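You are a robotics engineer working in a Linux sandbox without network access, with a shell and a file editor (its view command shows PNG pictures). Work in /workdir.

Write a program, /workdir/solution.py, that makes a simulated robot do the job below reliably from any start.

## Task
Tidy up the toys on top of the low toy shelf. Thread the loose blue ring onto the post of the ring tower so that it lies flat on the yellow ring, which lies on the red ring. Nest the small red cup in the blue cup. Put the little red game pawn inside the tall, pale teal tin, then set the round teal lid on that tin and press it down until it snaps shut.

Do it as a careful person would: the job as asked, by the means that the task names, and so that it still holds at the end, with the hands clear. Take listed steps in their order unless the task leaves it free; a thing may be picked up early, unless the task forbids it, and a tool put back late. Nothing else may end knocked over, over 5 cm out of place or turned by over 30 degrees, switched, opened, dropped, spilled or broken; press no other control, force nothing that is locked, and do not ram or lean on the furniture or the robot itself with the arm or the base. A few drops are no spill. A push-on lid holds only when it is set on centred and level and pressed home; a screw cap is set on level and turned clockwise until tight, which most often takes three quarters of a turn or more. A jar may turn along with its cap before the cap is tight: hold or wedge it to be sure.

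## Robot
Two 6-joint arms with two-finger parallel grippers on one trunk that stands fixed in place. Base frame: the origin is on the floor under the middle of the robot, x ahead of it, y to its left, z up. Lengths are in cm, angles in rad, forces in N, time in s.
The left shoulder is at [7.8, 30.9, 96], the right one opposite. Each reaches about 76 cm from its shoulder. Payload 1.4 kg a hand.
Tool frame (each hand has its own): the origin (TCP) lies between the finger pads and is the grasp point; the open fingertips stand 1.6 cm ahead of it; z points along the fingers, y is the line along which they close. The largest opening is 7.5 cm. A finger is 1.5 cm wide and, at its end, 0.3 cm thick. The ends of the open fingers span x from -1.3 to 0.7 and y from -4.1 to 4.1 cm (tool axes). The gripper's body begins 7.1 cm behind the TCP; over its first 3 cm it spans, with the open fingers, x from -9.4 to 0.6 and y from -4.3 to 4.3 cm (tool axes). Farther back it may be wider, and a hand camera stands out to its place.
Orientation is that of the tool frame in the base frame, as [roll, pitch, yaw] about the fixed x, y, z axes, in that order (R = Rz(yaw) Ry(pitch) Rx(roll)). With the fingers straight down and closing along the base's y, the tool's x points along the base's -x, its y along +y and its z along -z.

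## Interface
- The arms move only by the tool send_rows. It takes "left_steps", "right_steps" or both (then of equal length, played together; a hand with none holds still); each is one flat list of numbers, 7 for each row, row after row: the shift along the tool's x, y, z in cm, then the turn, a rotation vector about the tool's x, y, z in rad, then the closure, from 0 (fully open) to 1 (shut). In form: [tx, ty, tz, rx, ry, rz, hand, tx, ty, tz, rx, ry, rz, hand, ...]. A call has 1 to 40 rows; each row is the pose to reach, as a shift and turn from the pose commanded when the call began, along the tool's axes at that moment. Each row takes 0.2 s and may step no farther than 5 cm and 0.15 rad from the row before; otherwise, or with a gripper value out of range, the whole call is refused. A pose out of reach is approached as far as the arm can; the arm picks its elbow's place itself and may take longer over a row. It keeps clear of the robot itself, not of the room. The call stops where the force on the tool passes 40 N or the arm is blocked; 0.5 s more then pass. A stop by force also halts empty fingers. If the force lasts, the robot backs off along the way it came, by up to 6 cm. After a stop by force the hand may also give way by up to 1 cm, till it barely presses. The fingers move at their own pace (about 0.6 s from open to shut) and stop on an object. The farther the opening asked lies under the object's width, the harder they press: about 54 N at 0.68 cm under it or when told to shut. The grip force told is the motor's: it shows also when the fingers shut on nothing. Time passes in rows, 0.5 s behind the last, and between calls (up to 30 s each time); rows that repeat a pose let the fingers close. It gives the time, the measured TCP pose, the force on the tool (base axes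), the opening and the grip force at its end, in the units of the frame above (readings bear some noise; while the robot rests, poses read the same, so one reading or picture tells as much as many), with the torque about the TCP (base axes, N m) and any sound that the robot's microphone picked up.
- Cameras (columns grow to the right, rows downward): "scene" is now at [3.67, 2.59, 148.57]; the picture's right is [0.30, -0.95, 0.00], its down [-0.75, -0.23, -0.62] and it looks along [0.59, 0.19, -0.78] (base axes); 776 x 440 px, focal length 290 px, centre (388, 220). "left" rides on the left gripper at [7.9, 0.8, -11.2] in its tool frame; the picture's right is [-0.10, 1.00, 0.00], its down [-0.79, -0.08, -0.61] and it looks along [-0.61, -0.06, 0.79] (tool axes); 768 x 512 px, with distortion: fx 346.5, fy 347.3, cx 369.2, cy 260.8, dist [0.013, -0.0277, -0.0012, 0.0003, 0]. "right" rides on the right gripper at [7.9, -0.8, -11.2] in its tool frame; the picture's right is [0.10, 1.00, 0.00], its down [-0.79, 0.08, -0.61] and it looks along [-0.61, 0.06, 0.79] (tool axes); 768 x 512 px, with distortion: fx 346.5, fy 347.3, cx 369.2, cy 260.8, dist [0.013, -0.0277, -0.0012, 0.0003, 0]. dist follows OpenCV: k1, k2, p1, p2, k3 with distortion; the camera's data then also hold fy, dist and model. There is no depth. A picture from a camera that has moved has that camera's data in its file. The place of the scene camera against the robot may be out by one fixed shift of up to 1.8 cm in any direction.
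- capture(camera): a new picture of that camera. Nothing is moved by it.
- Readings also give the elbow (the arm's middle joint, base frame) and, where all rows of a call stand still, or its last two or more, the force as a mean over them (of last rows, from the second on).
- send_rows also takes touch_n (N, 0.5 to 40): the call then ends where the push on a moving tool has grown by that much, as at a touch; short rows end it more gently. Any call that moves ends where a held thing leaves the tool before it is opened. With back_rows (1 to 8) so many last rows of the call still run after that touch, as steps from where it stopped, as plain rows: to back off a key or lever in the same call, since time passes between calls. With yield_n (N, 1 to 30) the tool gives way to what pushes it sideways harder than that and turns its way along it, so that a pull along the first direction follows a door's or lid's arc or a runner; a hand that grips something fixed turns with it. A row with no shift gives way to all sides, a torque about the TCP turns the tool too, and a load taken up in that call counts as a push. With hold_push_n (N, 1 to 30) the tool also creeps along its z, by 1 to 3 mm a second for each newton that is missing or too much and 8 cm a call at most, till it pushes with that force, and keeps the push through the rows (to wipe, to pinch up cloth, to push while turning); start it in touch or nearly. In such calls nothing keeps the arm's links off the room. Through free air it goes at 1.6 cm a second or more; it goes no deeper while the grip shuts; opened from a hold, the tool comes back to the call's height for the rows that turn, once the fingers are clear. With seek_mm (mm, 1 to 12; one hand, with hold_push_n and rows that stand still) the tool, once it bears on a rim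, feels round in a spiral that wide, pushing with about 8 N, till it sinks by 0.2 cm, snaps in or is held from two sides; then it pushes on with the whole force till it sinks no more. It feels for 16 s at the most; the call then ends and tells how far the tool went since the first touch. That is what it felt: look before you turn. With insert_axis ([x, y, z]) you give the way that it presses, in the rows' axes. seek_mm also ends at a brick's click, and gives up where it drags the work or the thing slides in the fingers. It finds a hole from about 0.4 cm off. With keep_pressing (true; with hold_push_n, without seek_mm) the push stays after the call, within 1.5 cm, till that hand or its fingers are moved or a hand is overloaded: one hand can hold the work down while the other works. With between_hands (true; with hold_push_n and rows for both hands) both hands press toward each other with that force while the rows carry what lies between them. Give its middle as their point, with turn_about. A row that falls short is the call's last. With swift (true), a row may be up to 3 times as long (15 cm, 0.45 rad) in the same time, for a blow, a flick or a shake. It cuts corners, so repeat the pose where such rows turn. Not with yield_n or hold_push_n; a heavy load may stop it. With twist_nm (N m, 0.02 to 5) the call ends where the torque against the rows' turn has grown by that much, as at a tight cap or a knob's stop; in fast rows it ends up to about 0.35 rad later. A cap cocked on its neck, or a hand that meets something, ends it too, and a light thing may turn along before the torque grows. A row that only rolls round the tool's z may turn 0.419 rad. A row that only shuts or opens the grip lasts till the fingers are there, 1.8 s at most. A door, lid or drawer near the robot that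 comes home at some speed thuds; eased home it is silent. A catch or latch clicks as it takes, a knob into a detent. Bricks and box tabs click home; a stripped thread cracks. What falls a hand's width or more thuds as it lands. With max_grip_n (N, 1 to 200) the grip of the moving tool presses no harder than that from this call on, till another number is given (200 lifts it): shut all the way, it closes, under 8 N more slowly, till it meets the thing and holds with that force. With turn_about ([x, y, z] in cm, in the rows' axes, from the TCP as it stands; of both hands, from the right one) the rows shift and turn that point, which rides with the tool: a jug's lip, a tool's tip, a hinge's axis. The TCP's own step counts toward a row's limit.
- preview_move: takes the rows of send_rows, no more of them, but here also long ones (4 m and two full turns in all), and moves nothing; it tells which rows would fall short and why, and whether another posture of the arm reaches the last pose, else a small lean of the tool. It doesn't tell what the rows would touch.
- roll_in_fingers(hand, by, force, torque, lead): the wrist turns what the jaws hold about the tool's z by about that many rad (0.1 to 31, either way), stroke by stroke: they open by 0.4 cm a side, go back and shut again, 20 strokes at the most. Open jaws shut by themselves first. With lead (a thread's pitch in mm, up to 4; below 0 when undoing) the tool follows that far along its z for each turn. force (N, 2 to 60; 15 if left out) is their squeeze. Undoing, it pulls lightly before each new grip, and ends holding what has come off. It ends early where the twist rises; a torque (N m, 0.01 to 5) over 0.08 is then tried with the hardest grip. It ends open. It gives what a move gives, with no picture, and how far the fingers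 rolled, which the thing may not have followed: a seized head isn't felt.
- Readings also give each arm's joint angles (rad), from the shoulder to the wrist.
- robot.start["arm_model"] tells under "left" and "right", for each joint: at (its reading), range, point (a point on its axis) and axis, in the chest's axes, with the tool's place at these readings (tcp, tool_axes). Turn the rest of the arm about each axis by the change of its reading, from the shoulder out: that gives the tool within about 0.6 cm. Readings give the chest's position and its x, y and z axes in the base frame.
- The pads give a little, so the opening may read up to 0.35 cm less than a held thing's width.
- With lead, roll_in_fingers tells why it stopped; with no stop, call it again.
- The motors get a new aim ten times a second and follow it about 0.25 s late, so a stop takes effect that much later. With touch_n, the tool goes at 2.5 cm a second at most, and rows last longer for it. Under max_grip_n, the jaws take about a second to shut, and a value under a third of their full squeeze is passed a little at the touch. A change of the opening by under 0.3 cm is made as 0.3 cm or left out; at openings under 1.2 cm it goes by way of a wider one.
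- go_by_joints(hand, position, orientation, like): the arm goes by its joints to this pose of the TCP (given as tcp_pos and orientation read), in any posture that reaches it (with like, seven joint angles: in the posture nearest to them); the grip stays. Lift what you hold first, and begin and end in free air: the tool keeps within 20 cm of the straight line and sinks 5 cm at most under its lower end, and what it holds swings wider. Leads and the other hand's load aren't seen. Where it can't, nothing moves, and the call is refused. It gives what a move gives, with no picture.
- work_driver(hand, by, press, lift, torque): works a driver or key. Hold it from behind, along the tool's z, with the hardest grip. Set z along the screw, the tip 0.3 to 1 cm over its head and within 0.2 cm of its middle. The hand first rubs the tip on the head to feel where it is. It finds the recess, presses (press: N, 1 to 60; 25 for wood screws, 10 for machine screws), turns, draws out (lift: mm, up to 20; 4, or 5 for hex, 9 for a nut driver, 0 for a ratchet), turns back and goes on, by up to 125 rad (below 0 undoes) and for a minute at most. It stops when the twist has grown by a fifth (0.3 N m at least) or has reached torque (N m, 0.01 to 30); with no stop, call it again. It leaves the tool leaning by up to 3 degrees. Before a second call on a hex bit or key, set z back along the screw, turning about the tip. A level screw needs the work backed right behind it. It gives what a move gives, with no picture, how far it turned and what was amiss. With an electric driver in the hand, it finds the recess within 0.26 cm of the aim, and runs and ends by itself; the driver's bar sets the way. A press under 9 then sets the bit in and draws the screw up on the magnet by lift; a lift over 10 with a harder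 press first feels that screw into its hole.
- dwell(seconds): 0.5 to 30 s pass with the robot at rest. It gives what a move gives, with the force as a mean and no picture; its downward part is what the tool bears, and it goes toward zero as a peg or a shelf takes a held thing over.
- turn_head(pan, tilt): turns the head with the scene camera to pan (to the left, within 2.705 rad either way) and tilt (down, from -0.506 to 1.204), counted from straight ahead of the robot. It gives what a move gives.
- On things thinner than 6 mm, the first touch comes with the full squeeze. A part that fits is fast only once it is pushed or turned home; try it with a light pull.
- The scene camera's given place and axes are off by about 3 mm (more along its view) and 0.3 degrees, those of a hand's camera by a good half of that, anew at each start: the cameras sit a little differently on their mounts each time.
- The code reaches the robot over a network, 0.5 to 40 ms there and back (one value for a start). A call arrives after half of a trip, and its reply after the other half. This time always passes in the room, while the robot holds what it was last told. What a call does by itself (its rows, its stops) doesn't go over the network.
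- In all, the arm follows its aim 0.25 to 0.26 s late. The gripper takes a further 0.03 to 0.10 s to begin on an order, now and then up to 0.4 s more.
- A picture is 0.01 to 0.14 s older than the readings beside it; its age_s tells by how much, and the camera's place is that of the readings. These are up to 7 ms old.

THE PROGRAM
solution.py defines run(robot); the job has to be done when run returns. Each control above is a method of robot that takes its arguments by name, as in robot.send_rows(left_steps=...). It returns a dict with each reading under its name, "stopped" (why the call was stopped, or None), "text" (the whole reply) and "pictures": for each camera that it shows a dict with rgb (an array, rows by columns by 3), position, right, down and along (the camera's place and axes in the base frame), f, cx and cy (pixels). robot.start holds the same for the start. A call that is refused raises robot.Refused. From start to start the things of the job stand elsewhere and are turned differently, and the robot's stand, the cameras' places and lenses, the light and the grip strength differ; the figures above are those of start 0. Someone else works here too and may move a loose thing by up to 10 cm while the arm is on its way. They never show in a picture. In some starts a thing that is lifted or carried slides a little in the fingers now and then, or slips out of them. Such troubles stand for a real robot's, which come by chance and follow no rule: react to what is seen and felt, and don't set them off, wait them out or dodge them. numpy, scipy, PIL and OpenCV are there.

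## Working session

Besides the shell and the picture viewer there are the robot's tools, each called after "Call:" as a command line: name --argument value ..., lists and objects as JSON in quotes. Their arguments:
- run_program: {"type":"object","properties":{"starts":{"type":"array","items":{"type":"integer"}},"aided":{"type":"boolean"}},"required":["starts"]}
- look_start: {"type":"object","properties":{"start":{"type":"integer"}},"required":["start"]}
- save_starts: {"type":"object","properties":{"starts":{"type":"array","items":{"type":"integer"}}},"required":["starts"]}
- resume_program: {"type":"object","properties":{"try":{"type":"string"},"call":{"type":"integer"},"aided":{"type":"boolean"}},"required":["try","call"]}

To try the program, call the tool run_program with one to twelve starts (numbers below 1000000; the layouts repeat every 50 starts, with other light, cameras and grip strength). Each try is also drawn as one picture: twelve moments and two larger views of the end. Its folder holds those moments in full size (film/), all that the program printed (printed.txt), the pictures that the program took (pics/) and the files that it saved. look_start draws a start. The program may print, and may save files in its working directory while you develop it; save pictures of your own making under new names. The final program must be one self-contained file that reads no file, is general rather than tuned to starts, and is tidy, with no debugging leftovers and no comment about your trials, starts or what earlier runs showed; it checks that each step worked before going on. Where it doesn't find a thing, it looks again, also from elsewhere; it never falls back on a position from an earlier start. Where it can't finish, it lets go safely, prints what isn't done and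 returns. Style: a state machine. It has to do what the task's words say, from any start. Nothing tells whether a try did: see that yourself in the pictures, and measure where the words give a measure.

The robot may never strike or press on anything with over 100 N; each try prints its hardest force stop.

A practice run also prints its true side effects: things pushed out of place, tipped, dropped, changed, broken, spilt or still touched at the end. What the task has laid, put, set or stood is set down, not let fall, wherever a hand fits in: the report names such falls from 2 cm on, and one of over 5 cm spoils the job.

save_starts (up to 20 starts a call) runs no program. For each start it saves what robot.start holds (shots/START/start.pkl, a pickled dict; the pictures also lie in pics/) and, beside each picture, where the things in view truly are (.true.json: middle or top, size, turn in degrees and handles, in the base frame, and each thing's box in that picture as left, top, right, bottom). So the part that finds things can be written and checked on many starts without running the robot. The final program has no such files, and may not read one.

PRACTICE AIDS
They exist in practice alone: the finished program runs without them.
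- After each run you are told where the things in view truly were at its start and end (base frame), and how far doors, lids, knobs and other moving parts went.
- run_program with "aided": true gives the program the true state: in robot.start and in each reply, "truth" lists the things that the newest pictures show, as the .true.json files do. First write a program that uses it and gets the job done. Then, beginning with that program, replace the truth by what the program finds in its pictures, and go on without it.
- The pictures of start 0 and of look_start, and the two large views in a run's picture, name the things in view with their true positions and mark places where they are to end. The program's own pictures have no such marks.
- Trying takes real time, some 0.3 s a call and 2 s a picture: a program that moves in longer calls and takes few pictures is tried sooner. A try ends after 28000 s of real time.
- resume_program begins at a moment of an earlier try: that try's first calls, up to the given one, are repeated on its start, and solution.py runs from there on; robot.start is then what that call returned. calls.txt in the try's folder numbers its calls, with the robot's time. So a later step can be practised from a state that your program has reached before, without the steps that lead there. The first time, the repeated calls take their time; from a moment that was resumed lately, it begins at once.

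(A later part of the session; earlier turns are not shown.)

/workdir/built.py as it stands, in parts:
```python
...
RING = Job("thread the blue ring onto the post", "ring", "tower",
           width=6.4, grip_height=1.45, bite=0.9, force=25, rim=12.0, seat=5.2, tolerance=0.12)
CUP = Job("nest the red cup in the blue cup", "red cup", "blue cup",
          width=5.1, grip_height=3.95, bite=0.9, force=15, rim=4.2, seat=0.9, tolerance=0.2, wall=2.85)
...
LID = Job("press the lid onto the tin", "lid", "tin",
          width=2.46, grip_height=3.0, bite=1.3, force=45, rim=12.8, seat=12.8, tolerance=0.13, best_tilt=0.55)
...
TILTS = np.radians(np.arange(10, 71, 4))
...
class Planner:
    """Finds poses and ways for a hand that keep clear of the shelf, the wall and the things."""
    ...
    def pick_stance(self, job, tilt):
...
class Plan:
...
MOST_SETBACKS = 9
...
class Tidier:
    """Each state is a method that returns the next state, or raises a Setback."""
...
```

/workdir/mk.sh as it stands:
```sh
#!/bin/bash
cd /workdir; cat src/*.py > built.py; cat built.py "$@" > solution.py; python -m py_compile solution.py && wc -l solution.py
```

Call:
run_program --starts '[3,5,16,24,26,27,28,30,31,33,34,36]' --aided true

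```text
start 3: the program ran to its end; ended at 131 s after 83 calls; force stops 0; side effects: none; picture: runs/027_start3/film.png
truly, at the start (base frame, cm): tower ring middle [45.7, 18.8, 70.9], turned -92.0 degrees; tower ring middle [55.8, 22.0, 74.3], turned -180.0 degrees; stacking cup middle [63.8, 6.1, 72.0], turned 57.0 degrees; stacking cup top [49.5, -9.9, 70.5], turned -129.0 degrees; game pawn middle [40.8, -9.5, 72.1], turned 77.0 degrees; tea caddy middle [61.3, -5.1, 76.4], turned -87.0 degrees; stacking cup middle [49.5, -9.9, 72.1], turned -129.0 degrees; tower ring middle [55.8, 22.0, 72.5], turned -180.0 degrees; ring tower middle [55.8, 22.0, 76.0], turned -180.0 degrees
truly, at the end (base frame, cm): tower ring middle [55.8, 22.0, 76.1], turned -34.0 degrees; tower ring middle [55.8, 22.0, 74.3], turned -180.0 degrees; stacking cup middle [63.8, 6.1, 72.0], turned 57.0 degrees; stacking cup top [49.5, -9.9, 70.5], turned -129.0 degrees; game pawn middle [40.8, -9.5, 72.1], turned 77.0 degrees; tea caddy middle [61.3, -5.1, 76.4], turned -87.0 degrees; leafy plant middle [50.3, 54.8, 85.2], turned 180.0 degrees
LOWER: the fingers do not hold the ring (opening 7.51 cm)
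Done: thread the blue ring onto the post
NOT done: nest the red cup in the blue cup
NOT done: put the pawn in the tin
NOT done: press the lid onto the tin

start 5: the program ran to its end; ended at 176 s after 82 calls; force stops 0; side effects: tower ring on the floor; tower ring was dropped, not set down; picture: runs/027_start5/film.png
truly, at the start (base frame, cm): tower ring middle [57.5, 9.1, 70.9], turned 16.0 degrees; tower ring middle [61.7, 22.0, 74.3], turned 180.0 degrees; stacking cup middle [67.5, 4.4, 72.0], turned 69.0 degrees; stacking cup top [45.4, 5.5, 70.5], turned -92.0 degrees; game pawn middle [47.1, -16.5, 72.1], turned 76.0 degrees; tea caddy middle [62.7, -7.8, 76.4], turned -140.0 degrees; leafy plant middle [55.3, 54.8, 85.2], turned 180.0 degrees; stacking cup middle [45.4, 5.5, 72.1], turned -92.0 degrees
truly, at the end (base frame, cm): tower ring middle [61.7, 22.0, 74.3], turned 180.0 degrees; stacking cup middle [67.5, 4.4, 72.0], turned 69.0 degrees; stacking cup top [45.4, 5.5, 70.5], turned -92.0 degrees; game pawn middle [47.1, -16.5, 72.1], turned 76.0 degrees; tea caddy middle [62.7, -7.8, 76.4], turned -140.0 degrees
LOWER: the fingers do not hold the ring (opening 7.49 cm)
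SEARCH: not to be found: ring
PLAN: no hand can get at the ring
PLAN: no hand can get at the ring
NOT done: thread the blue ring onto the post
NOT done: nest the red cup in the blue cup
NOT done: put the pawn in the tin
NOT done: press the lid onto the tin

start 16: the program ran to its end; ended at 127 s after 74 calls; force stops 0; side effects: none; picture: runs/027_start16/film.png
truly, at the start (base frame, cm): tower ring middle [36.4, 3.7, 70.9], turned -106.0 degrees; tower ring middle [48.0, 14.8, 74.3], turned 180.0 degrees; stacking cup middle [59.2, 1.7, 72.0], turned -164.0 degrees; stacking cup top [43.3, -5.7, 70.5], turned -160.0 degrees; game pawn middle [45.2, -20.1, 72.1], turned 122.0 degrees; tea caddy middle [55.3, -11.3, 76.4], turned -64.0 degrees; stacking cup middle [43.3, -5.7, 72.1], turned -160.0 degrees; tower ring middle [48.0, 14.8, 72.5], turned 180.0 degrees; ring tower middle [48.0, 14.8, 76.0], turned 180.0 degrees; tea caddy lid middle [51.0, -29.2, 71.7], turned 180.0 degrees
truly, at the end (base frame, cm): tower ring middle [48.0, 14.9, 76.1], turned 113.0 degrees; tower ring middle [48.0, 14.8, 74.3], turned 180.0 degrees; stacking cup middle [59.2, 1.7, 72.0], turned -164.0 degrees; stacking cup top [43.3, -5.7, 70.5], turned -160.0 degrees; game pawn middle [45.2, -20.1, 72.1], turned 122.0 degrees; tea caddy middle [55.3, -11.3, 76.4], turned -64.0 degrees; leafy plant middle [45.3, 49.8, 85.2], turned 180.0 degrees
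LOWER: the fingers do not hold the ring (opening 7.48 cm)
Done: thread the blue ring onto the post
NOT done: nest the red cup in the blue cup
NOT done: put the pawn in the tin
NOT done: press the lid onto the tin

start 24: the program ran to its end; ended at 123 s after 76 calls; force stops 0; side effects: tower ring was dropped, not set down; picture: runs/027_start24/film.png
truly, at the start (base frame, cm): tower ring middle [42.1, 2.2, 70.9], turned 18.0 degrees; tower ring middle [57.5, 17.0, 74.3], turned 180.0 degrees; stacking cup middle [64.8, 0.3, 72.0], turned 147.0 degrees; stacking cup top [42.5, -8.7, 70.5], turned -131.0 degrees; game pawn middle [52.2, -13.3, 72.1], turned -64.0 degrees; tea caddy middle [62.5, -11.4, 76.4], turned 65.0 degrees; leafy plant middle [50.3, 49.8, 85.2], turned 180.0 degrees; stacking cup middle [42.5, -8.7, 72.1], turned -131.0 degrees
truly, at the end (base frame, cm): tower ring middle [57.6, 31.4, 70.9], turned -52.0 degrees; tower ring middle [57.5, 17.0, 74.3], turned 180.0 degrees; stacking cup middle [64.8, 0.3, 72.0], turned 147.0 degrees; stacking cup top [42.5, -8.7, 70.5], turned -131.0 degrees; game pawn middle [52.2, -13.3, 72.1], turned -64.0 degrees; tea caddy middle [62.5, -11.4, 76.4], turned 65.0 degrees; leafy plant middle [50.3, 49.8, 85.2], turned 180.0 degrees
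GRASP: the left arm was stopped: stopped in row 7 (left hand): the held thing left the tool; the commanded pose is now the measured one
LOWER: the fingers do not hold the ring (opening 7.47 cm)
PLAN: no hand can get at the ring
PLAN: no hand can get at the ring
PLAN: no hand can get at the ring
NOT done: thread the blue ring onto the post
NOT done: nest the red cup in the blue cup
NOT done: put the pawn in the tin
NOT done: press the lid onto the tin

start 26: the program ran to its end; ended at 140 s after 75 calls; force stops 0; side effects: none; picture: runs/027_start26/film.png
truly, at the start (base frame, cm): tower ring middle [37.7, -0.7, 70.9], turned 40.0 degrees; tower ring middle [52.3, 22.0, 74.3], turned 180.0 degrees; stacking cup middle [55.6, 8.5, 72.0], turned -52.0 degrees; stacking cup top [48.2, -5.7, 70.5], turned 13.0 degrees; game pawn middle [36.6, -14.2, 72.1], turned -155.0 degrees; tea caddy middle [58.3, -8.0, 76.4], turned 180.0 degrees; stacking cup middle [48.2, -5.7, 72.1], turned 13.0 degrees; tea caddy lid middle [55.3, -22.0, 71.7], turned 180.0 degrees; tower ring middle [52.3, 22.0, 72.5], turned 180.0 degrees; ring tower middle [52.3, 22.0, 76.0], turned 180.0 degrees
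truly, at the end (base frame, cm): tower ring middle [52.2, 22.1, 76.1], turned -178.0 degrees; tower ring middle [52.3, 22.0, 74.3], turned 180.0 degrees; stacking cup middle [55.6, 8.5, 72.0], turned -52.0 degrees; stacking cup top [48.2, -5.7, 70.5], turned 13.0 degrees; game pawn middle [36.6, -14.2, 72.1], turned -155.0 degrees; tea caddy middle [58.3, -8.0, 76.4], turned 180.0 degrees; leafy plant middle [45.3, 54.8, 85.2], turned 180.0 degrees
LOWER: the fingers do not hold the ring (opening 7.47 cm)
Done: thread the blue ring onto the post
NOT done: nest the red cup in the blue cup
NOT done: put the pawn in the tin
NOT done: press the lid onto the tin

start 27: the program ran to its end; ended at 129 s after 73 calls; force stops 0; side effects: none; picture: runs/027_start27/film.png
truly, at the start (base frame, cm): tower ring middle [37.9, 0.6, 70.9], turned -11.0 degrees; tower ring middle [52.4, 22.0, 74.3], turned 180.0 degrees; stacking cup middle [55.4, 7.7, 72.0], turned -91.0 degrees; stacking cup top [47.0, -3.2, 70.5], turned -88.0 degrees; game pawn middle [37.4, -15.4, 72.1], turned 69.0 degrees; tea caddy middle [58.4, -8.0, 76.4], turned 180.0 degrees; stacking cup middle [47.0, -3.2, 72.1], turned -88.0 degrees; tower ring middle [52.4, 22.0, 72.5], turned 180.0 degrees; ring tower middle [52.4, 22.0, 76.0], turned 180.0 degrees; tea caddy lid middle [55.4, -22.0, 71.7], turned 180.0 degrees
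truly, at the end (base frame, cm): tower ring middle [52.5, 22.0, 76.1], turned 32.0 degrees; tower ring middle [52.4, 22.0, 74.3], turned 180.0 degrees; stacking cup middle [55.4, 7.7, 72.0], turned -91.0 degrees; stacking cup top [47.0, -3.2, 70.5], turned -88.0 degrees; game pawn middle [37.4, -15.4, 72.1], turned 69.0 degrees; tea caddy middle [58.4, -8.0, 76.4], turned 180.0 degrees; leafy plant middle [45.3, 54.8, 85.2], turned 180.0 degrees
LOWER: the fingers do not hold the ring (opening 7.45 cm)
Done: thread the blue ring onto the post
NOT done: nest the red cup in the blue cup
NOT done: put the pawn in the tin
NOT done: press the lid onto the tin

start 28: the program ran to its end; ended at 182 s after 117 calls; force stops 0; side effects: none; picture: runs/027_start28/film.png
truly, at the start (base frame, cm): tower ring middle [48.2, 12.6, 70.9], turned 32.0 degrees; tower ring middle [53.0, 24.3, 74.3], turned 180.0 degrees; stacking cup middle [58.3, 13.8, 72.0], turned 156.0 degrees; stacking cup top [46.7, 1.7, 70.5], turned -130.0 degrees; game pawn middle [48.0, -11.4, 72.1], turned -69.0 degrees; tea caddy middle [61.4, -5.1, 76.4], turned -14.0 degrees; leafy plant middle [50.3, 59.8, 85.2], turned 180.0 degrees; stacking cup middle [46.7, 1.7, 72.1], turned -130.0 degrees; tea caddy lid middle [56.0, -19.7, 71.7], turned 180.0 degrees
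truly, at the end (base frame, cm): tower ring middle [52.9, 24.2, 76.1], turned 39.0 degrees; tower ring middle [53.0, 24.3, 74.3], turned 180.0 degrees; stacking cup middle [58.3, 13.8, 72.0], turned 156.0 degrees; stacking cup top [46.7, 1.7, 70.5], turned -130.0 degrees; game pawn middle [48.0, -11.4, 72.1], turned -69.0 degrees; tea caddy middle [61.4, -5.1, 76.4], turned -14.0 degrees; leafy plant middle [50.3, 59.8, 85.2], turned 180.0 degrees
GRASP: the left arm was stopped: stopped in row 8 (left hand): the held thing left the tool; the commanded pose is now the measured one
CARRY: the left arm was stopped: stopped in row 9 (left hand): the held thing left the tool; the commanded pose is now the measured one
LOWER: the fingers do not hold the ring (opening 7.49 cm)
Done: thread the blue ring onto the post
NOT done: nest the red cup in the blue cup
NOT done: put the pawn in the tin
NOT done: press the lid onto the tin

start 30: the program ran to its end; ended at 121 s after 74 calls; force stops 0; side effects: none; picture: runs/027_start30/film.png
truly, at the start (base frame, cm): tower ring middle [36.6, 12.9, 70.9], turned -100.0 degrees; tower ring middle [46.2, 27.0, 74.3], turned -180.0 degrees; stacking cup middle [54.7, 7.8, 72.0], turned -31.0 degrees; stacking cup top [36.1, 1.1, 70.5], turned 24.0 degrees; game pawn middle [39.8, -14.6, 72.1], turned -155.0 degrees; tea caddy middle [53.3, -4.0, 76.4], turned 113.0 degrees; stacking cup middle [36.1, 1.1, 72.1], turned 24.0 degrees; tower ring middle [46.2, 27.0, 72.5], turned -180.0 degrees; ring tower middle [46.2, 27.0, 76.0], turned -180.0 degrees; tea caddy lid middle [49.2, -17.0, 71.7], turned -180.0 degrees
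truly, at the end (base frame, cm): tower ring middle [46.1, 27.0, 76.1], turned -67.0 degrees; tower ring middle [46.2, 27.0, 74.3], turned -180.0 degrees; stacking cup middle [54.7, 7.8, 72.0], turned -31.0 degrees; stacking cup top [36.1, 1.1, 70.5], turned 24.0 degrees; game pawn middle [39.8, -14.6, 72.1], turned -155.0 degrees; tea caddy middle [53.3, -4.0, 76.4], turned 113.0 degrees; leafy plant middle [45.3, 59.8, 85.2], turned 180.0 degrees; tower ring middle [46.2, 27.0, 72.5], turned -180.0 degrees; ring tower middle [46.2, 27.0, 76.0], turned 180.0 degrees
LOWER: the fingers do not hold the ring (opening 7.47 cm)
Done: thread the blue ring onto the post
NOT done: nest the red cup in the blue cup
NOT done: put the pawn in the tin
NOT done: press the lid onto the tin

start 31: the program ran to its end; ended at 119 s after 74 calls; force stops 0; side effects: none; picture: runs/027_start31/film.png
truly, at the start (base frame, cm): tower ring middle [45.4, 20.9, 70.9], turned -80.0 degrees; tower ring middle [56.5, 27.0, 74.3], turned 180.0 degrees; stacking cup middle [63.9, 11.9, 72.0], turned -126.0 degrees; stacking cup top [47.3, -8.2, 70.5], turned 156.0 degrees; game pawn middle [49.3, -20.2, 72.1], turned -150.0 degrees; tea caddy middle [60.4, -2.1, 76.4], turned 156.0 degrees; stacking cup middle [47.3, -8.2, 72.1], turned 156.0 degrees; leafy plant middle [50.3, 59.8, 85.2], turned 180.0 degrees
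truly, at the end (base frame, cm): tower ring middle [56.4, 27.1, 76.1], turned 29.0 degrees; tower ring middle [56.5, 27.0, 74.3], turned 180.0 degrees; stacking cup middle [63.9, 11.9, 72.0], turned -126.0 degrees; stacking cup top [47.3, -8.2, 70.5], turned 156.0 degrees; game pawn middle [49.3, -20.2, 72.1], turned -150.0 degrees; tea caddy middle [60.4, -2.1, 76.4], turned 156.0 degrees; leafy plant middle [50.3, 59.8, 85.2], turned 180.0 degrees
LOWER: the fingers do not hold the ring (opening 7.48 cm)
Done: thread the blue ring onto the post
NOT done: nest the red cup in the blue cup
NOT done: put the pawn in the tin
NOT done: press the lid onto the tin

start 33: the program ran to its end; ended at 156 s after 94 calls; force stops 0; side effects: none; picture: runs/027_start33/film.png
truly, at the start (base frame, cm): tower ring middle [46.6, 5.7, 70.9], turned 173.0 degrees; tower ring middle [58.0, 19.5, 74.3], turned 180.0 degrees; stacking cup middle [59.7, 3.8, 72.0], turned 87.0 degrees; stacking cup top [52.3, -5.3, 70.5], turned -118.0 degrees; game pawn middle [45.6, -21.6, 72.1], turned -46.0 degrees; tea caddy middle [66.8, -8.6, 76.4], turned -176.0 degrees; stacking cup middle [52.3, -5.3, 72.1], turned -118.0 degrees; leafy plant middle [55.3, 54.8, 85.2], turned 180.0 degrees; tea caddy lid middle [61.0, -24.5, 71.7], turned 180.0 degrees
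truly, at the end (base frame, cm): tower ring middle [58.0, 19.5, 76.1], turned -157.0 degrees; tower ring middle [58.0, 19.5, 74.3], turned 180.0 degrees; stacking cup middle [59.7, 3.8, 72.0], turned 87.0 degrees; stacking cup top [52.3, -5.3, 70.5], turned -118.0 degrees; game pawn middle [45.6, -21.6, 72.1], turned -46.0 degrees; tea caddy middle [66.8, -8.6, 76.4], turned -176.0 degrees
LOWER: the fingers do not hold the ring (opening 7.47 cm)
CARRY: the left arm was stopped: stopped in row 8 (left hand): the held thing left the tool; the commanded pose is now the measured one
Done: thread the blue ring onto the post
NOT done: nest the red cup in the blue cup
NOT done: put the pawn in the tin
NOT done: press the lid onto the tin

start 34: the program ran to its end; ended at 119 s after 74 calls; force stops 0; side effects: none; picture: runs/027_start34/film.png
truly, at the start (base frame, cm): tower ring middle [43.6, 12.5, 70.9], turned -126.0 degrees; tower ring middle [58.0, 22.0, 74.3], turned 180.0 degrees; stacking cup middle [62.0, 4.1, 72.0], turned -30.0 degrees; stacking cup top [43.4, -1.5, 70.5], turned -133.0 degrees; game pawn middle [48.2, -24.8, 72.1], turned 167.0 degrees; tea caddy middle [64.0, -8.0, 76.4], turned 180.0 degrees; stacking cup middle [43.4, -1.5, 72.1], turned -133.0 degrees; leafy plant middle [50.3, 54.8, 85.2], turned 180.0 degrees; tea caddy lid middle [61.0, -22.0, 71.7], turned 180.0 degrees
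truly, at the end (base frame, cm): tower ring middle [57.9, 22.1, 76.1], turned -8.0 degrees; tower ring middle [58.0, 22.0, 74.3], turned 180.0 degrees; stacking cup middle [62.0, 4.1, 72.0], turned -30.0 degrees; stacking cup top [43.4, -1.5, 70.5], turned -133.0 degrees; game pawn middle [48.2, -24.8, 72.1], turned 167.0 degrees; tea caddy middle [64.0, -8.0, 76.4], turned 180.0 degrees; leafy plant middle [50.3, 54.8, 85.2], turned 180.0 degrees
LOWER: the fingers do not hold the ring (opening 7.49 cm)
Done: thread the blue ring onto the post
NOT done: nest the red cup in the blue cup
NOT done: put the pawn in the tin
NOT done: press the lid onto the tin

start 36: the program ran to its end; ended at 130 s after 76 calls; force stops 0; side effects: none; picture: runs/027_start36/film.png
truly, at the start (base frame, cm): tower ring middle [38.7, -3.6, 70.9], turned 89.0 degrees; tower ring middle [53.0, 17.0, 74.3], turned 180.0 degrees; stacking cup middle [56.4, 0.8, 72.0], turned 155.0 degrees; stacking cup top [37.5, -13.3, 70.5], turned -74.0 degrees; game pawn middle [37.6, -27.4, 72.1], turned -167.0 degrees; tea caddy middle [56.9, -13.2, 76.4], turned -153.0 degrees; stacking cup middle [37.5, -13.3, 72.1], turned -74.0 degrees; leafy plant middle [45.3, 49.8, 85.2], turned 180.0 degrees; tower ring middle [53.0, 17.0, 72.5], turned 180.0 degrees; ring tower middle [53.0, 17.0, 76.0], turned 180.0 degrees; tea caddy lid middle [56.0, -27.0, 71.7], turned 180.0 degrees
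truly, at the end (base frame, cm): tower ring middle [52.8, 17.1, 76.1], turned -110.0 degrees; tower ring middle [53.0, 17.0, 74.3], turned 180.0 degrees; stacking cup middle [56.4, 0.8, 72.0], turned 155.0 degrees; stacking cup top [37.5, -13.3, 70.5], turned -74.0 degrees; game pawn middle [37.6, -27.4, 72.1], turned -167.0 degrees; tea caddy middle [56.9, -13.2, 76.4], turned -153.0 degrees; leafy plant middle [45.3, 49.8, 85.2], turned 180.0 degrees
LOWER: the fingers do not hold the ring (opening 7.5 cm)
Done: thread the blue ring onto the post
NOT done: nest the red cup in the blue cup
NOT done: put the pawn in the tin
NOT done: press the lid onto the tin
```

```bash
cd /workdir && python summ.py 027
```

```text
027_start3 done 1 looks 24 [ring l34] !63.7 DROPPED [-11.8  -4.    0.  180. ] [ring l34] ~85.0REACH [ring l34] 
      END ring at [ 55.8  22.   75.2 180. ] | red cup at [63.8  6.1 70.   0. ] | pawn 21.0 z0.0 t0 | lid unseen 
027_start5 done 0 looks 17 [ring l38] !57.8    'thud'} !61.3 dwell   'thud'} !61.3 DROPPED [-218.3  -25.1  -70.5   90. ] <124.7 SEARCH -> not to be found: ring> ~145.2SEARC ~148.2INSPE <148.2 PLAN -> no hand can get at the ring> ~164.8INSPE <164.8 PLAN -> no hand can get at the ring> 
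      END ring unseen | red cup at [67.5  4.4 70.   0. ] | pawn 17.9 z0.0 t0 | lid unseen 
027_start16 done 1 looks 20 [ring l34] !66.3 DROPPED [-10.6  12.1   0.  180. ] [ring l34] 
      END ring at [ 48.   14.9  75.2 180. ] | red cup at [59.2  1.7 70.   0. ] | pawn 13.4 z0.0 t0 | lid unseen 
027_start24 done 0 looks 16 [ring l34] ~41.4REACH [ring l34] !55.7  stopped in row 7 (left hand): the held thing left the tool; the comm <56.5 GRASP -> the left arm was stopped: stopped in row 7 (left hand): the held thing left the t> [ring l34] !103.3 DROPPED [  0.1  14.4   0.  180. ] <114.6 PLAN -> no hand can get at the ring> <117.4 PLAN -> no hand can get at the ring> <120.2 PLAN -> no hand can get at the ring> 
      END ring at [ 57.6  31.4  70.  180. ] | red cup at [64.8  0.3 70.   0. ] | pawn 10.5 z0.0 t0 | lid unseen 
027_start26 done 1 looks 20 [ring l34] !67.7 DROPPED [-3.9 -4.5 -0.9 63. ] ~86.0INSPE [ring l-32] 
      END ring at [52.2 22.1 75.2  0. ] | red cup at [55.6  8.5 70.   0. ] | pawn 22.6 z0.0 t0 | lid unseen 
027_start27 done 1 looks 20 [ring l34] !70.2 DROPPED [-18.9 -12.6   0.    0. ] [ring l34] 
      END ring at [52.5 22.  75.2  0. ] | red cup at [55.4  7.7 70.   0. ] | pawn 22.3 z0.0 t0 | lid unseen 
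027_start28 done 1 looks 31 [ring l34] ~42.1REACH [ring l34] !56.6  stopped in row 8 (left hand): the held thing left the tool; the comm <57.3 GRASP -> the left arm was stopped: stopped in row 8 (left hand): the held thing left the t> [ring l34] !90.0  stopped in row 9 (left hand): the held thing left the tool; the comm <90.8 CARRY -> the left arm was stopped: stopped in row 9 (left hand): the held thing left the t> [ring l34] !129.1 DROPPED [ -9.4   8.6   0.  180. ] [ring l34] 
      END ring at [ 52.9  24.2  75.2 180. ] | red cup at [58.3 13.8 70.   0. ] | pawn 14.8 z0.0 t0 | lid unseen 
027_start30 done 1 looks 20 [ring l34] !66.2 DROPPED [-11.1  -3.8   0.  180. ] [ring l30] 
      END ring 0.1 z5.2 t180 | red cup at [54.7  7.8 70.   0. ] | pawn 17.2 z0.0 t0 | lid unseen 
027_start31 done 1 looks 20 [ring l34] !62.5 DROPPED [ -5.6 -10.9   0.  180. ] [ring l34] 
      END ring at [ 56.4  27.1  75.2 180. ] | red cup at [63.9 11.9 70.   0. ] | pawn 21.2 z0.0 t0 | lid unseen 
027_start33 done 1 looks 25 [ring l34] !62.0 DROPPED [ -4.8  12.2   0.  180. ] [ring l34] !90.8  stopped in row 8 (left hand): the held thing left the tool; the comm <91.5 CARRY -> the left arm was stopped: stopped in row 8 (left hand): the held thing left the t> [ring l34] 
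      END ring at [ 58.   19.5  75.2 180. ] | red cup at [59.7  3.8 70.   0. ] | pawn 24.9 z0.0 t0 | lid unseen 
027_start34 done 1 looks 20 [ring l34] !61.9 DROPPED [-13.   -4.4   0.  180. ] [ring l34] 
      END ring at [ 57.9  22.1  75.2 180. ] | red cup at [62.   4.1 70.   0. ] | pawn 23.1 z0.0 t0 | lid unseen 
027_start36 done 1 looks 21 [ring l34] !65.7 DROPPED [ -9.4  10.8   0.  180. ] [ring l46] 
      END ring at [ 52.8  17.1  75.2 180. ] | red cup at [56.4  0.8 70.   0. ] | pawn 24.0 z0.0 t0 | lid unseen 
```

```bash
cd /workdir && cat > lowtilt.py <<'E'

# ---- development: lid only; first takes it with a poor tilt
_LT={'n':1}
_plan_job=plan_job
def plan_job(shelf,hands,job):
    p=_plan_job(shelf,hands,job)
    if job is LID and _LT['n']:
        _LT['n']-=1
        for t in TILTS:
            k=Planner(shelf,p.hand).pick_stance(job,t)
            if k.pose is not None and k.merit>0: return Plan(0,p.hand,t,k.heading)
    return p
_choose=Tidier.choose
def _choose2(s):
    if s.job is None:
        for j in (RING,CUP): s.setbacks[j]=MOST_SETBACKS
    return _choose(s)
Tidier.choose=_choose2
E
./mk.sh hooks.py lowtilt.py
```

```text
1816 solution.py
```

Call:
run_program --starts '[0,19,23,32,14,39]' --aided true

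```text
start 0: the program ran to its end; ended at 179 s after 108 calls; force stops 0; side effects: none; picture: runs/028_start0/film.png
truly, at the start (base frame, cm): tower ring middle [52.3, 12.2, 70.9], turned -80.0 degrees; tower ring middle [62.8, 17.0, 74.3], turned 180.0 degrees; stacking cup middle [69.2, -1.3, 72.0], turned 103.0 degrees; stacking cup top [54.8, -8.8, 70.5], turned -52.0 degrees; game pawn middle [55.1, -30.3, 72.1], turned -174.0 degrees; tea caddy middle [68.8, -12.5, 76.4], turned 83.0 degrees; leafy plant middle [55.3, 49.8, 85.2], turned 180.0 degrees; stacking cup middle [54.8, -8.8, 72.1], turned -52.0 degrees
truly, at the end (base frame, cm): tower ring middle [52.3, 12.2, 70.9], turned -80.0 degrees; tower ring middle [62.8, 17.0, 74.3], turned 180.0 degrees; stacking cup middle [69.2, -1.3, 72.0], turned 103.0 degrees; stacking cup top [54.8, -8.8, 70.5], turned -52.0 degrees; game pawn middle [71.6, -12.0, 72.5], turned -158.0 degrees; tea caddy middle [69.5, -12.3, 76.4], turned 83.0 degrees
NOT done: thread the blue ring onto the post
NOT done: nest the red cup in the blue cup
Done: put the pawn in the tin
Done: press the lid onto the tin

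start 19: the program ran to its end; ended at 176 s after 101 calls; force stops 0; side effects: none; picture: runs/028_start19/film.png
truly, at the start (base frame, cm): tower ring middle [49.6, 18.1, 70.9], turned -81.0 degrees; tower ring middle [62.4, 27.0, 74.3], turned 180.0 degrees; stacking cup middle [66.3, 6.9, 72.0], turned 16.0 degrees; stacking cup top [51.6, 8.5, 70.5], turned 8.0 degrees; game pawn middle [44.8, -13.3, 72.1], turned 29.0 degrees; tea caddy middle [68.4, -3.0, 76.4], turned 180.0 degrees; leafy plant middle [55.3, 59.8, 85.2], turned 180.0 degrees; stacking cup middle [51.6, 8.5, 72.1], turned 8.0 degrees
truly, at the end (base frame, cm): tower ring middle [49.6, 18.1, 70.9], turned -81.0 degrees; tower ring middle [62.4, 27.0, 74.3], turned 180.0 degrees; stacking cup middle [66.3, 6.9, 72.0], turned 16.0 degrees; stacking cup top [51.6, 8.5, 70.5], turned 8.0 degrees; game pawn middle [71.2, -1.5, 72.5], turned 26.0 degrees; tea caddy middle [68.8, -2.8, 76.4], turned 179.0 degrees
NOT done: thread the blue ring onto the post
NOT done: nest the red cup in the blue cup
Done: put the pawn in the tin
Done: press the lid onto the tin

start 23: the program ran to its end; ended at 193 s after 119 calls; force stops 0; side effects: none; picture: runs/028_start23/film.png
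truly, at the start (base frame, cm): tower ring middle [48.9, 15.4, 70.9], turned 32.0 degrees; tower ring middle [63.5, 22.0, 74.3], turned 180.0 degrees; stacking cup middle [68.5, 4.8, 72.0], turned 166.0 degrees; stacking cup top [58.3, 3.2, 70.5], turned 55.0 degrees; game pawn middle [44.6, -12.5, 72.1], turned 46.0 degrees; tea caddy middle [69.5, -8.0, 76.4], turned 180.0 degrees; leafy plant middle [55.3, 54.8, 85.2], turned 180.0 degrees
truly, at the end (base frame, cm): tower ring middle [48.9, 15.4, 70.9], turned 32.0 degrees; tower ring middle [63.5, 22.0, 74.3], turned 180.0 degrees; stacking cup middle [68.5, 4.8, 72.0], turned 166.0 degrees; stacking cup top [58.3, 3.2, 70.5], turned 55.0 degrees; game pawn middle [71.6, -7.2, 72.5], turned 45.0 degrees; tea caddy middle [69.5, -7.9, 76.4], turned -178.0 degrees
NOT done: thread the blue ring onto the post
NOT done: nest the red cup in the blue cup
Done: put the pawn in the tin
Done: press the lid onto the tin

start 32: the program ran to its end; ended at 167 s after 98 calls; force stops 0; side effects: none; picture: runs/028_start32/film.png
truly, at the start (base frame, cm): tower ring middle [41.8, 21.9, 70.9], turned 170.0 degrees; tower ring middle [56.9, 22.0, 74.3], turned -180.0 degrees; stacking cup middle [61.7, 4.4, 72.0], turned -115.0 degrees; stacking cup top [46.1, -3.3, 70.5], turned 140.0 degrees; game pawn middle [46.6, -17.4, 72.1], turned -104.0 degrees; tea caddy middle [58.0, -5.8, 76.4], turned -174.0 degrees; stacking cup middle [46.1, -3.3, 72.1], turned 140.0 degrees; tower ring middle [56.9, 22.0, 72.5], turned -180.0 degrees; ring tower middle [56.9, 22.0, 76.0], turned -180.0 degrees
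truly, at the end (base frame, cm): tower ring middle [41.8, 21.9, 70.9], turned 170.0 degrees; tower ring middle [56.9, 22.0, 74.3], turned -180.0 degrees; stacking cup middle [61.7, 4.4, 72.0], turned -115.0 degrees; stacking cup top [46.1, -3.3, 70.5], turned 140.0 degrees; game pawn middle [59.8, -4.8, 72.5], turned -97.0 degrees; tea caddy middle [58.1, -5.7, 76.4], turned -175.0 degrees; leafy plant middle [50.3, 54.8, 85.2], turned 180.0 degrees
NOT done: thread the blue ring onto the post
NOT done: nest the red cup in the blue cup
Done: put the pawn in the tin
Done: press the lid onto the tin

start 14: the program ran to its end; ended at 173 s after 98 calls; force stops 0; side effects: none; picture: runs/028_start14/film.png
truly, at the start (base frame, cm): tower ring middle [47.9, -4.1, 70.9], turned -62.0 degrees; tower ring middle [63.1, 17.0, 74.3], turned 180.0 degrees; stacking cup middle [70.4, -0.9, 72.0], turned 4.0 degrees; stacking cup top [53.1, -17.4, 70.5], turned -58.0 degrees; game pawn middle [54.8, -27.4, 72.1], turned -48.0 degrees; tea caddy middle [68.6, -14.3, 76.4], turned -12.0 degrees; stacking cup middle [53.1, -17.4, 72.1], turned -58.0 degrees
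truly, at the end (base frame, cm): tower ring middle [47.9, -4.1, 70.9], turned -62.0 degrees; tower ring middle [63.1, 17.0, 74.3], turned 180.0 degrees; stacking cup middle [70.4, -0.9, 72.0], turned 4.0 degrees; stacking cup top [53.1, -17.4, 70.5], turned -58.0 degrees; game pawn middle [72.3, -13.5, 72.5], turned -32.0 degrees; tea caddy middle [69.1, -14.2, 76.4], turned -13.0 degrees
NOT done: thread the blue ring onto the post
NOT done: nest the red cup in the blue cup
Done: put the pawn in the tin
Done: press the lid onto the tin

start 39: the program ran to its end; ended at 184 s after 102 calls; force stops 0; side effects: none; picture: runs/028_start39/film.png
truly, at the start (base frame, cm): tower ring middle [49.2, 22.4, 70.9], turned -97.0 degrees; tower ring middle [62.8, 27.0, 74.3], turned -180.0 degrees; stacking cup middle [68.8, 7.4, 72.0], turned -152.0 degrees; stacking cup top [55.3, 2.1, 70.5], turned -20.0 degrees; game pawn middle [49.2, -14.5, 72.1], turned -146.0 degrees; tea caddy middle [67.1, -4.0, 76.4], turned 70.0 degrees; stacking cup middle [55.3, 2.1, 72.1], turned -20.0 degrees
truly, at the end (base frame, cm): tower ring middle [49.2, 22.4, 70.9], turned -97.0 degrees; tower ring middle [62.8, 27.0, 74.3], turned -180.0 degrees; stacking cup middle [68.8, 7.4, 72.0], turned -152.0 degrees; stacking cup top [55.3, 2.1, 70.5], turned -20.0 degrees; game pawn middle [70.0, -2.6, 72.5], turned -141.0 degrees; tea caddy middle [67.7, -3.6, 76.4], turned 69.0 degrees
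NOT done: thread the blue ring onto the post
NOT done: nest the red cup in the blue cup
Done: put the pawn in the tin
Done: press the lid onto the tin
```

```bash
cd /workdir && python summ.py 028
```

```text
028_start0 done 2 looks 30 [pawn r26] [lid r34] ~124.8SET_D [lid r62] !161.3  stopped in row 6 (right hand): the arm was blocked; the commanded po !164.2  stopped in row 6 (right hand): the arm was blocked; the commanded po 
      END ring at [52.3 12.2 70.   0. ] | red cup at [69.2 -1.3 70.   0. ] | pawn 2.1 z0.4 t0 | lid unseen 
028_start14 done 2 looks 27 [pawn r34] [lid r26] ~115.7SET_D [lid r54] !157.2    'snap'} 
      END ring at [47.9 -4.1 70.   0. ] | red cup at [70.4 -0.9 70.   0. ] | pawn 3.3 z0.4 t0 | lid unseen 
028_start19 done 2 looks 28 [pawn r30] [lid r30] ~119.2SET_D [lid r66] !160.0  stopped in row 6 (right hand): the arm was blocked; the commanded po 
      END ring at [49.6 18.1 70.   0. ] | red cup at [66.3  6.9 70.   0. ] | pawn 2.7 z0.4 t0 | lid unseen 
028_start23 done 2 looks 32 [pawn r30] [lid r34] ~120.2SET_D [lid r66] !161.6  stopped in row 6 (right hand): the arm was blocked; the commanded po !164.5  stopped in row 6 (right hand): the arm was blocked; the commanded po ~169.3LIFT_ !173.4    'snap'} !177.4  stopped in row 6 (right hand): the arm was blocked; the commanded po 
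      END ring at [48.9 15.4 70.   0. ] | red cup at [68.5  4.8 70.   0. ] | pawn 2.2 z0.4 t0 | lid unseen 
028_start32 done 2 looks 27 [pawn r26] [lid r22] ~115.0SET_D [lid r38] !152.6    'snap'} 
      END ring at [41.8 21.9 70.   0. ] | red cup at [61.7  4.4 70.   0. ] | pawn 1.9 z0.4 t0 | lid unseen 
028_start39 done 2 looks 28 [pawn r22] [lid r26] ~128.3SET_D [lid r58] !168.1  stopped in row 6 (right hand): the arm was blocked; the commanded po 
      END ring at [49.2 22.4 70.   0. ] | red cup at [68.8  7.4 70.   0. ] | pawn 2.5 z0.4 t0 | lid unseen 
```

```bash
cd /workdir && for s in 0 19 23 39; do echo == $s; grep -E "@|push|! " runs/028_start$s/log.txt | cut -c1-170; done
```

```text
== 0
 157.4     @ set along 0.10 across -0.03 z 12.9 tilt 1 target [ 69.2 -12.4  70.    0. ] 
 159.1     push (6,) [ 69.71 -12.9   85.62] F [-1.7, 0.1, 6.5] 
 161.3    ! send_rows stopped in row 6 (right hand): the arm was blocked; the commanded pose is now the measured one {}
 162.0     push (11,) [ 70.04 -12.79  85.82] F [-2.3, -1.2, -0.4] 
 164.2    ! send_rows stopped in row 6 (right hand): the arm was blocked; the commanded pose is now the measured one {'heard': 'snap'}
 164.9     push (15,) [ 70.41 -12.7   85.72] F [-4.0, -0.8, 0.5] snap
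 166.6     push (2,) [ 70.33 -12.73  85.59] F [-1.9, -0.7, 2.2] snap
== 19
 154.3     @ set along 0.00 across 0.00 z 12.9 tilt 1 target [68.6 -2.8 70.   0. ] 
 156.1     push (6,) [68.05 -3.64 85.47] F [-0.6, 0.1, 4.9] 
 157.8     push (11,) [68.09 -3.58 85.29] F [-6.8, -2.3, 11.4] 
 160.0    ! send_rows stopped in row 6 (right hand): the arm was blocked; the commanded pose is now the measured one {'heard': 'snap'}
 160.7     push (15,) [68.32 -3.55 85.64] F [-0.2, 0.2, 0.5] snap
 162.4     push (2,) [68.31 -3.66 85.47] F [-3.7, -1.4, 4.0] snap
== 23
 157.6     @ set along 0.20 across -0.02 z 12.7 tilt 5 target [69.5 -8.  70.   0. ] 
 159.4     push (6,) [69.73 -8.24 85.96] F [1.0, 0.5, 5.7] 
 161.6    ! send_rows stopped in row 6 (right hand): the arm was blocked; the commanded pose is now the measured one {}
 162.3     push (11,) [69.88 -8.26 86.1 ] F [-2.0, 0.0, -0.3] 
 164.5    ! send_rows stopped in row 6 (right hand): the arm was blocked; the commanded pose is now the measured one {}
 165.2     push (15,) [69.86 -8.16 85.92] F [-5.1, -2.5, 1.5] 
 167.0     push (2,) [69.86 -8.17 85.92] F [-0.6, -1.4, 2.7] 
 173.4    ! send_rows None {'heard': 'snap'}
 173.4     @ set along -0.10 across 0.01 z 12.8 tilt 1 target [69.4 -7.9 70.   0. ] snap
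 175.2     push (6,) [69.52 -8.2  85.68] F [0.8, -0.2, 5.8] snap
 177.4    ! send_rows stopped in row 6 (right hand): the arm was blocked; the commanded pose is now the measured one {}
 178.1     push (11,) [69.74 -8.15 85.87] F [-3.7, -0.7, 1.0] snap
 179.8     push (2,) [69.71 -8.16 85.83] F [2.7, 1.1, 2.4] snap
== 39
 162.4     @ set along 0.04 across 0.09 z 12.9 tilt 0 target [67.3 -3.8 70.   0. ] 
 164.1     push (6,) [67.87 -3.3  85.44] F [1.3, 0.4, 6.7] 
 165.9     push (11,) [68.04 -3.17 85.17] F [-1.2, -1.9, 11.2] 
 168.1    ! send_rows stopped in row 6 (right hand): the arm was blocked; the commanded pose is now the measured one {'heard': 'snap'}
 168.8     push (15,) [68.59 -3.04 85.7 ] F [2.7, 1.8, 0.1] snap
 170.5     push (2,) [68.53 -3.06 85.55] F [-0.2, -1.0, 1.5] snap
```

View /workdir/runs/028_start0/film.png

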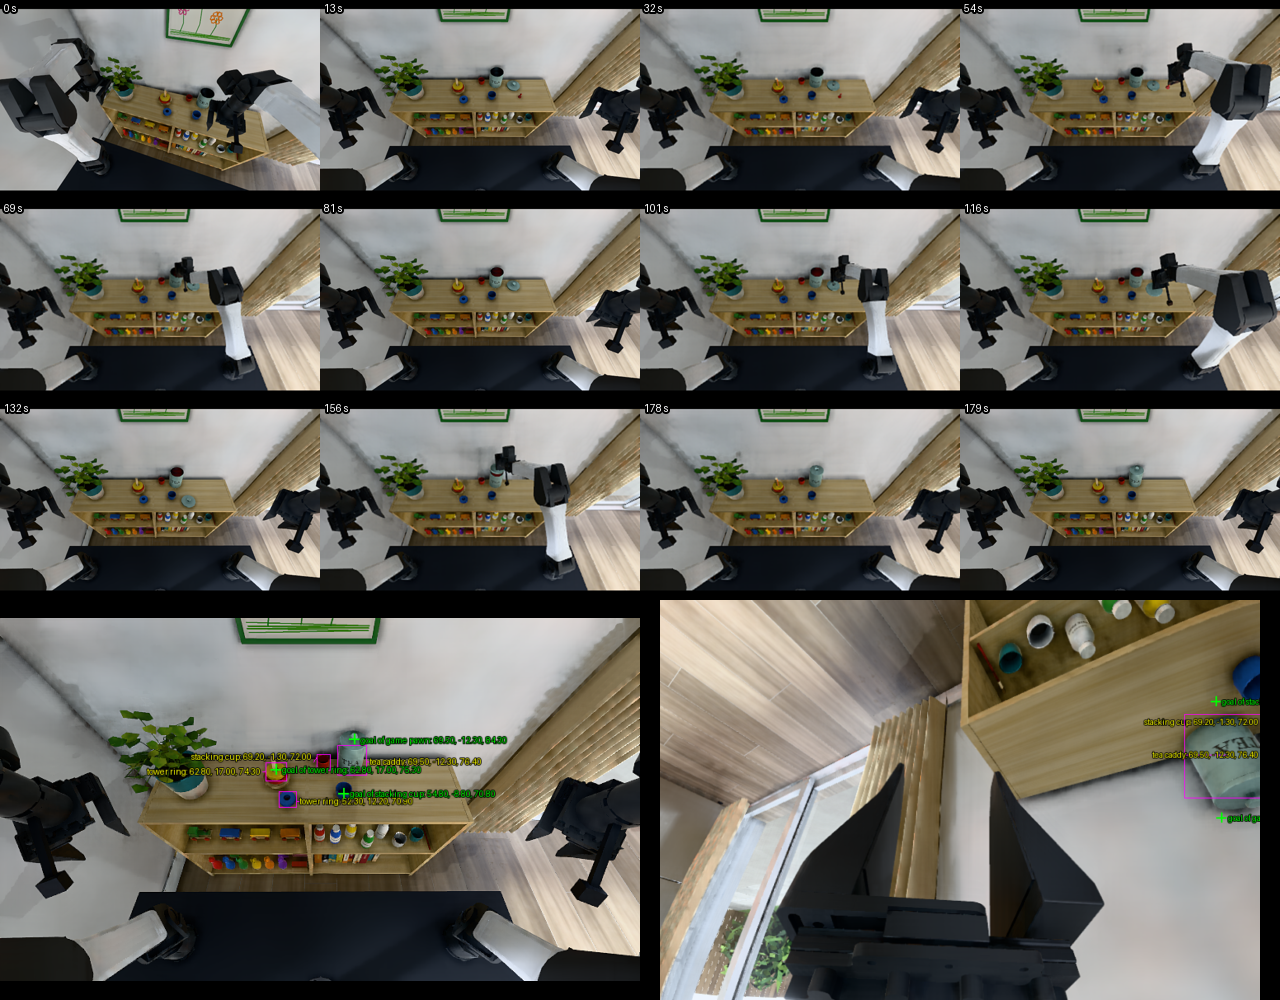

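```bash
cd /workdir && ./mk.sh hooks.py
```

```text
1798 solution.py
```

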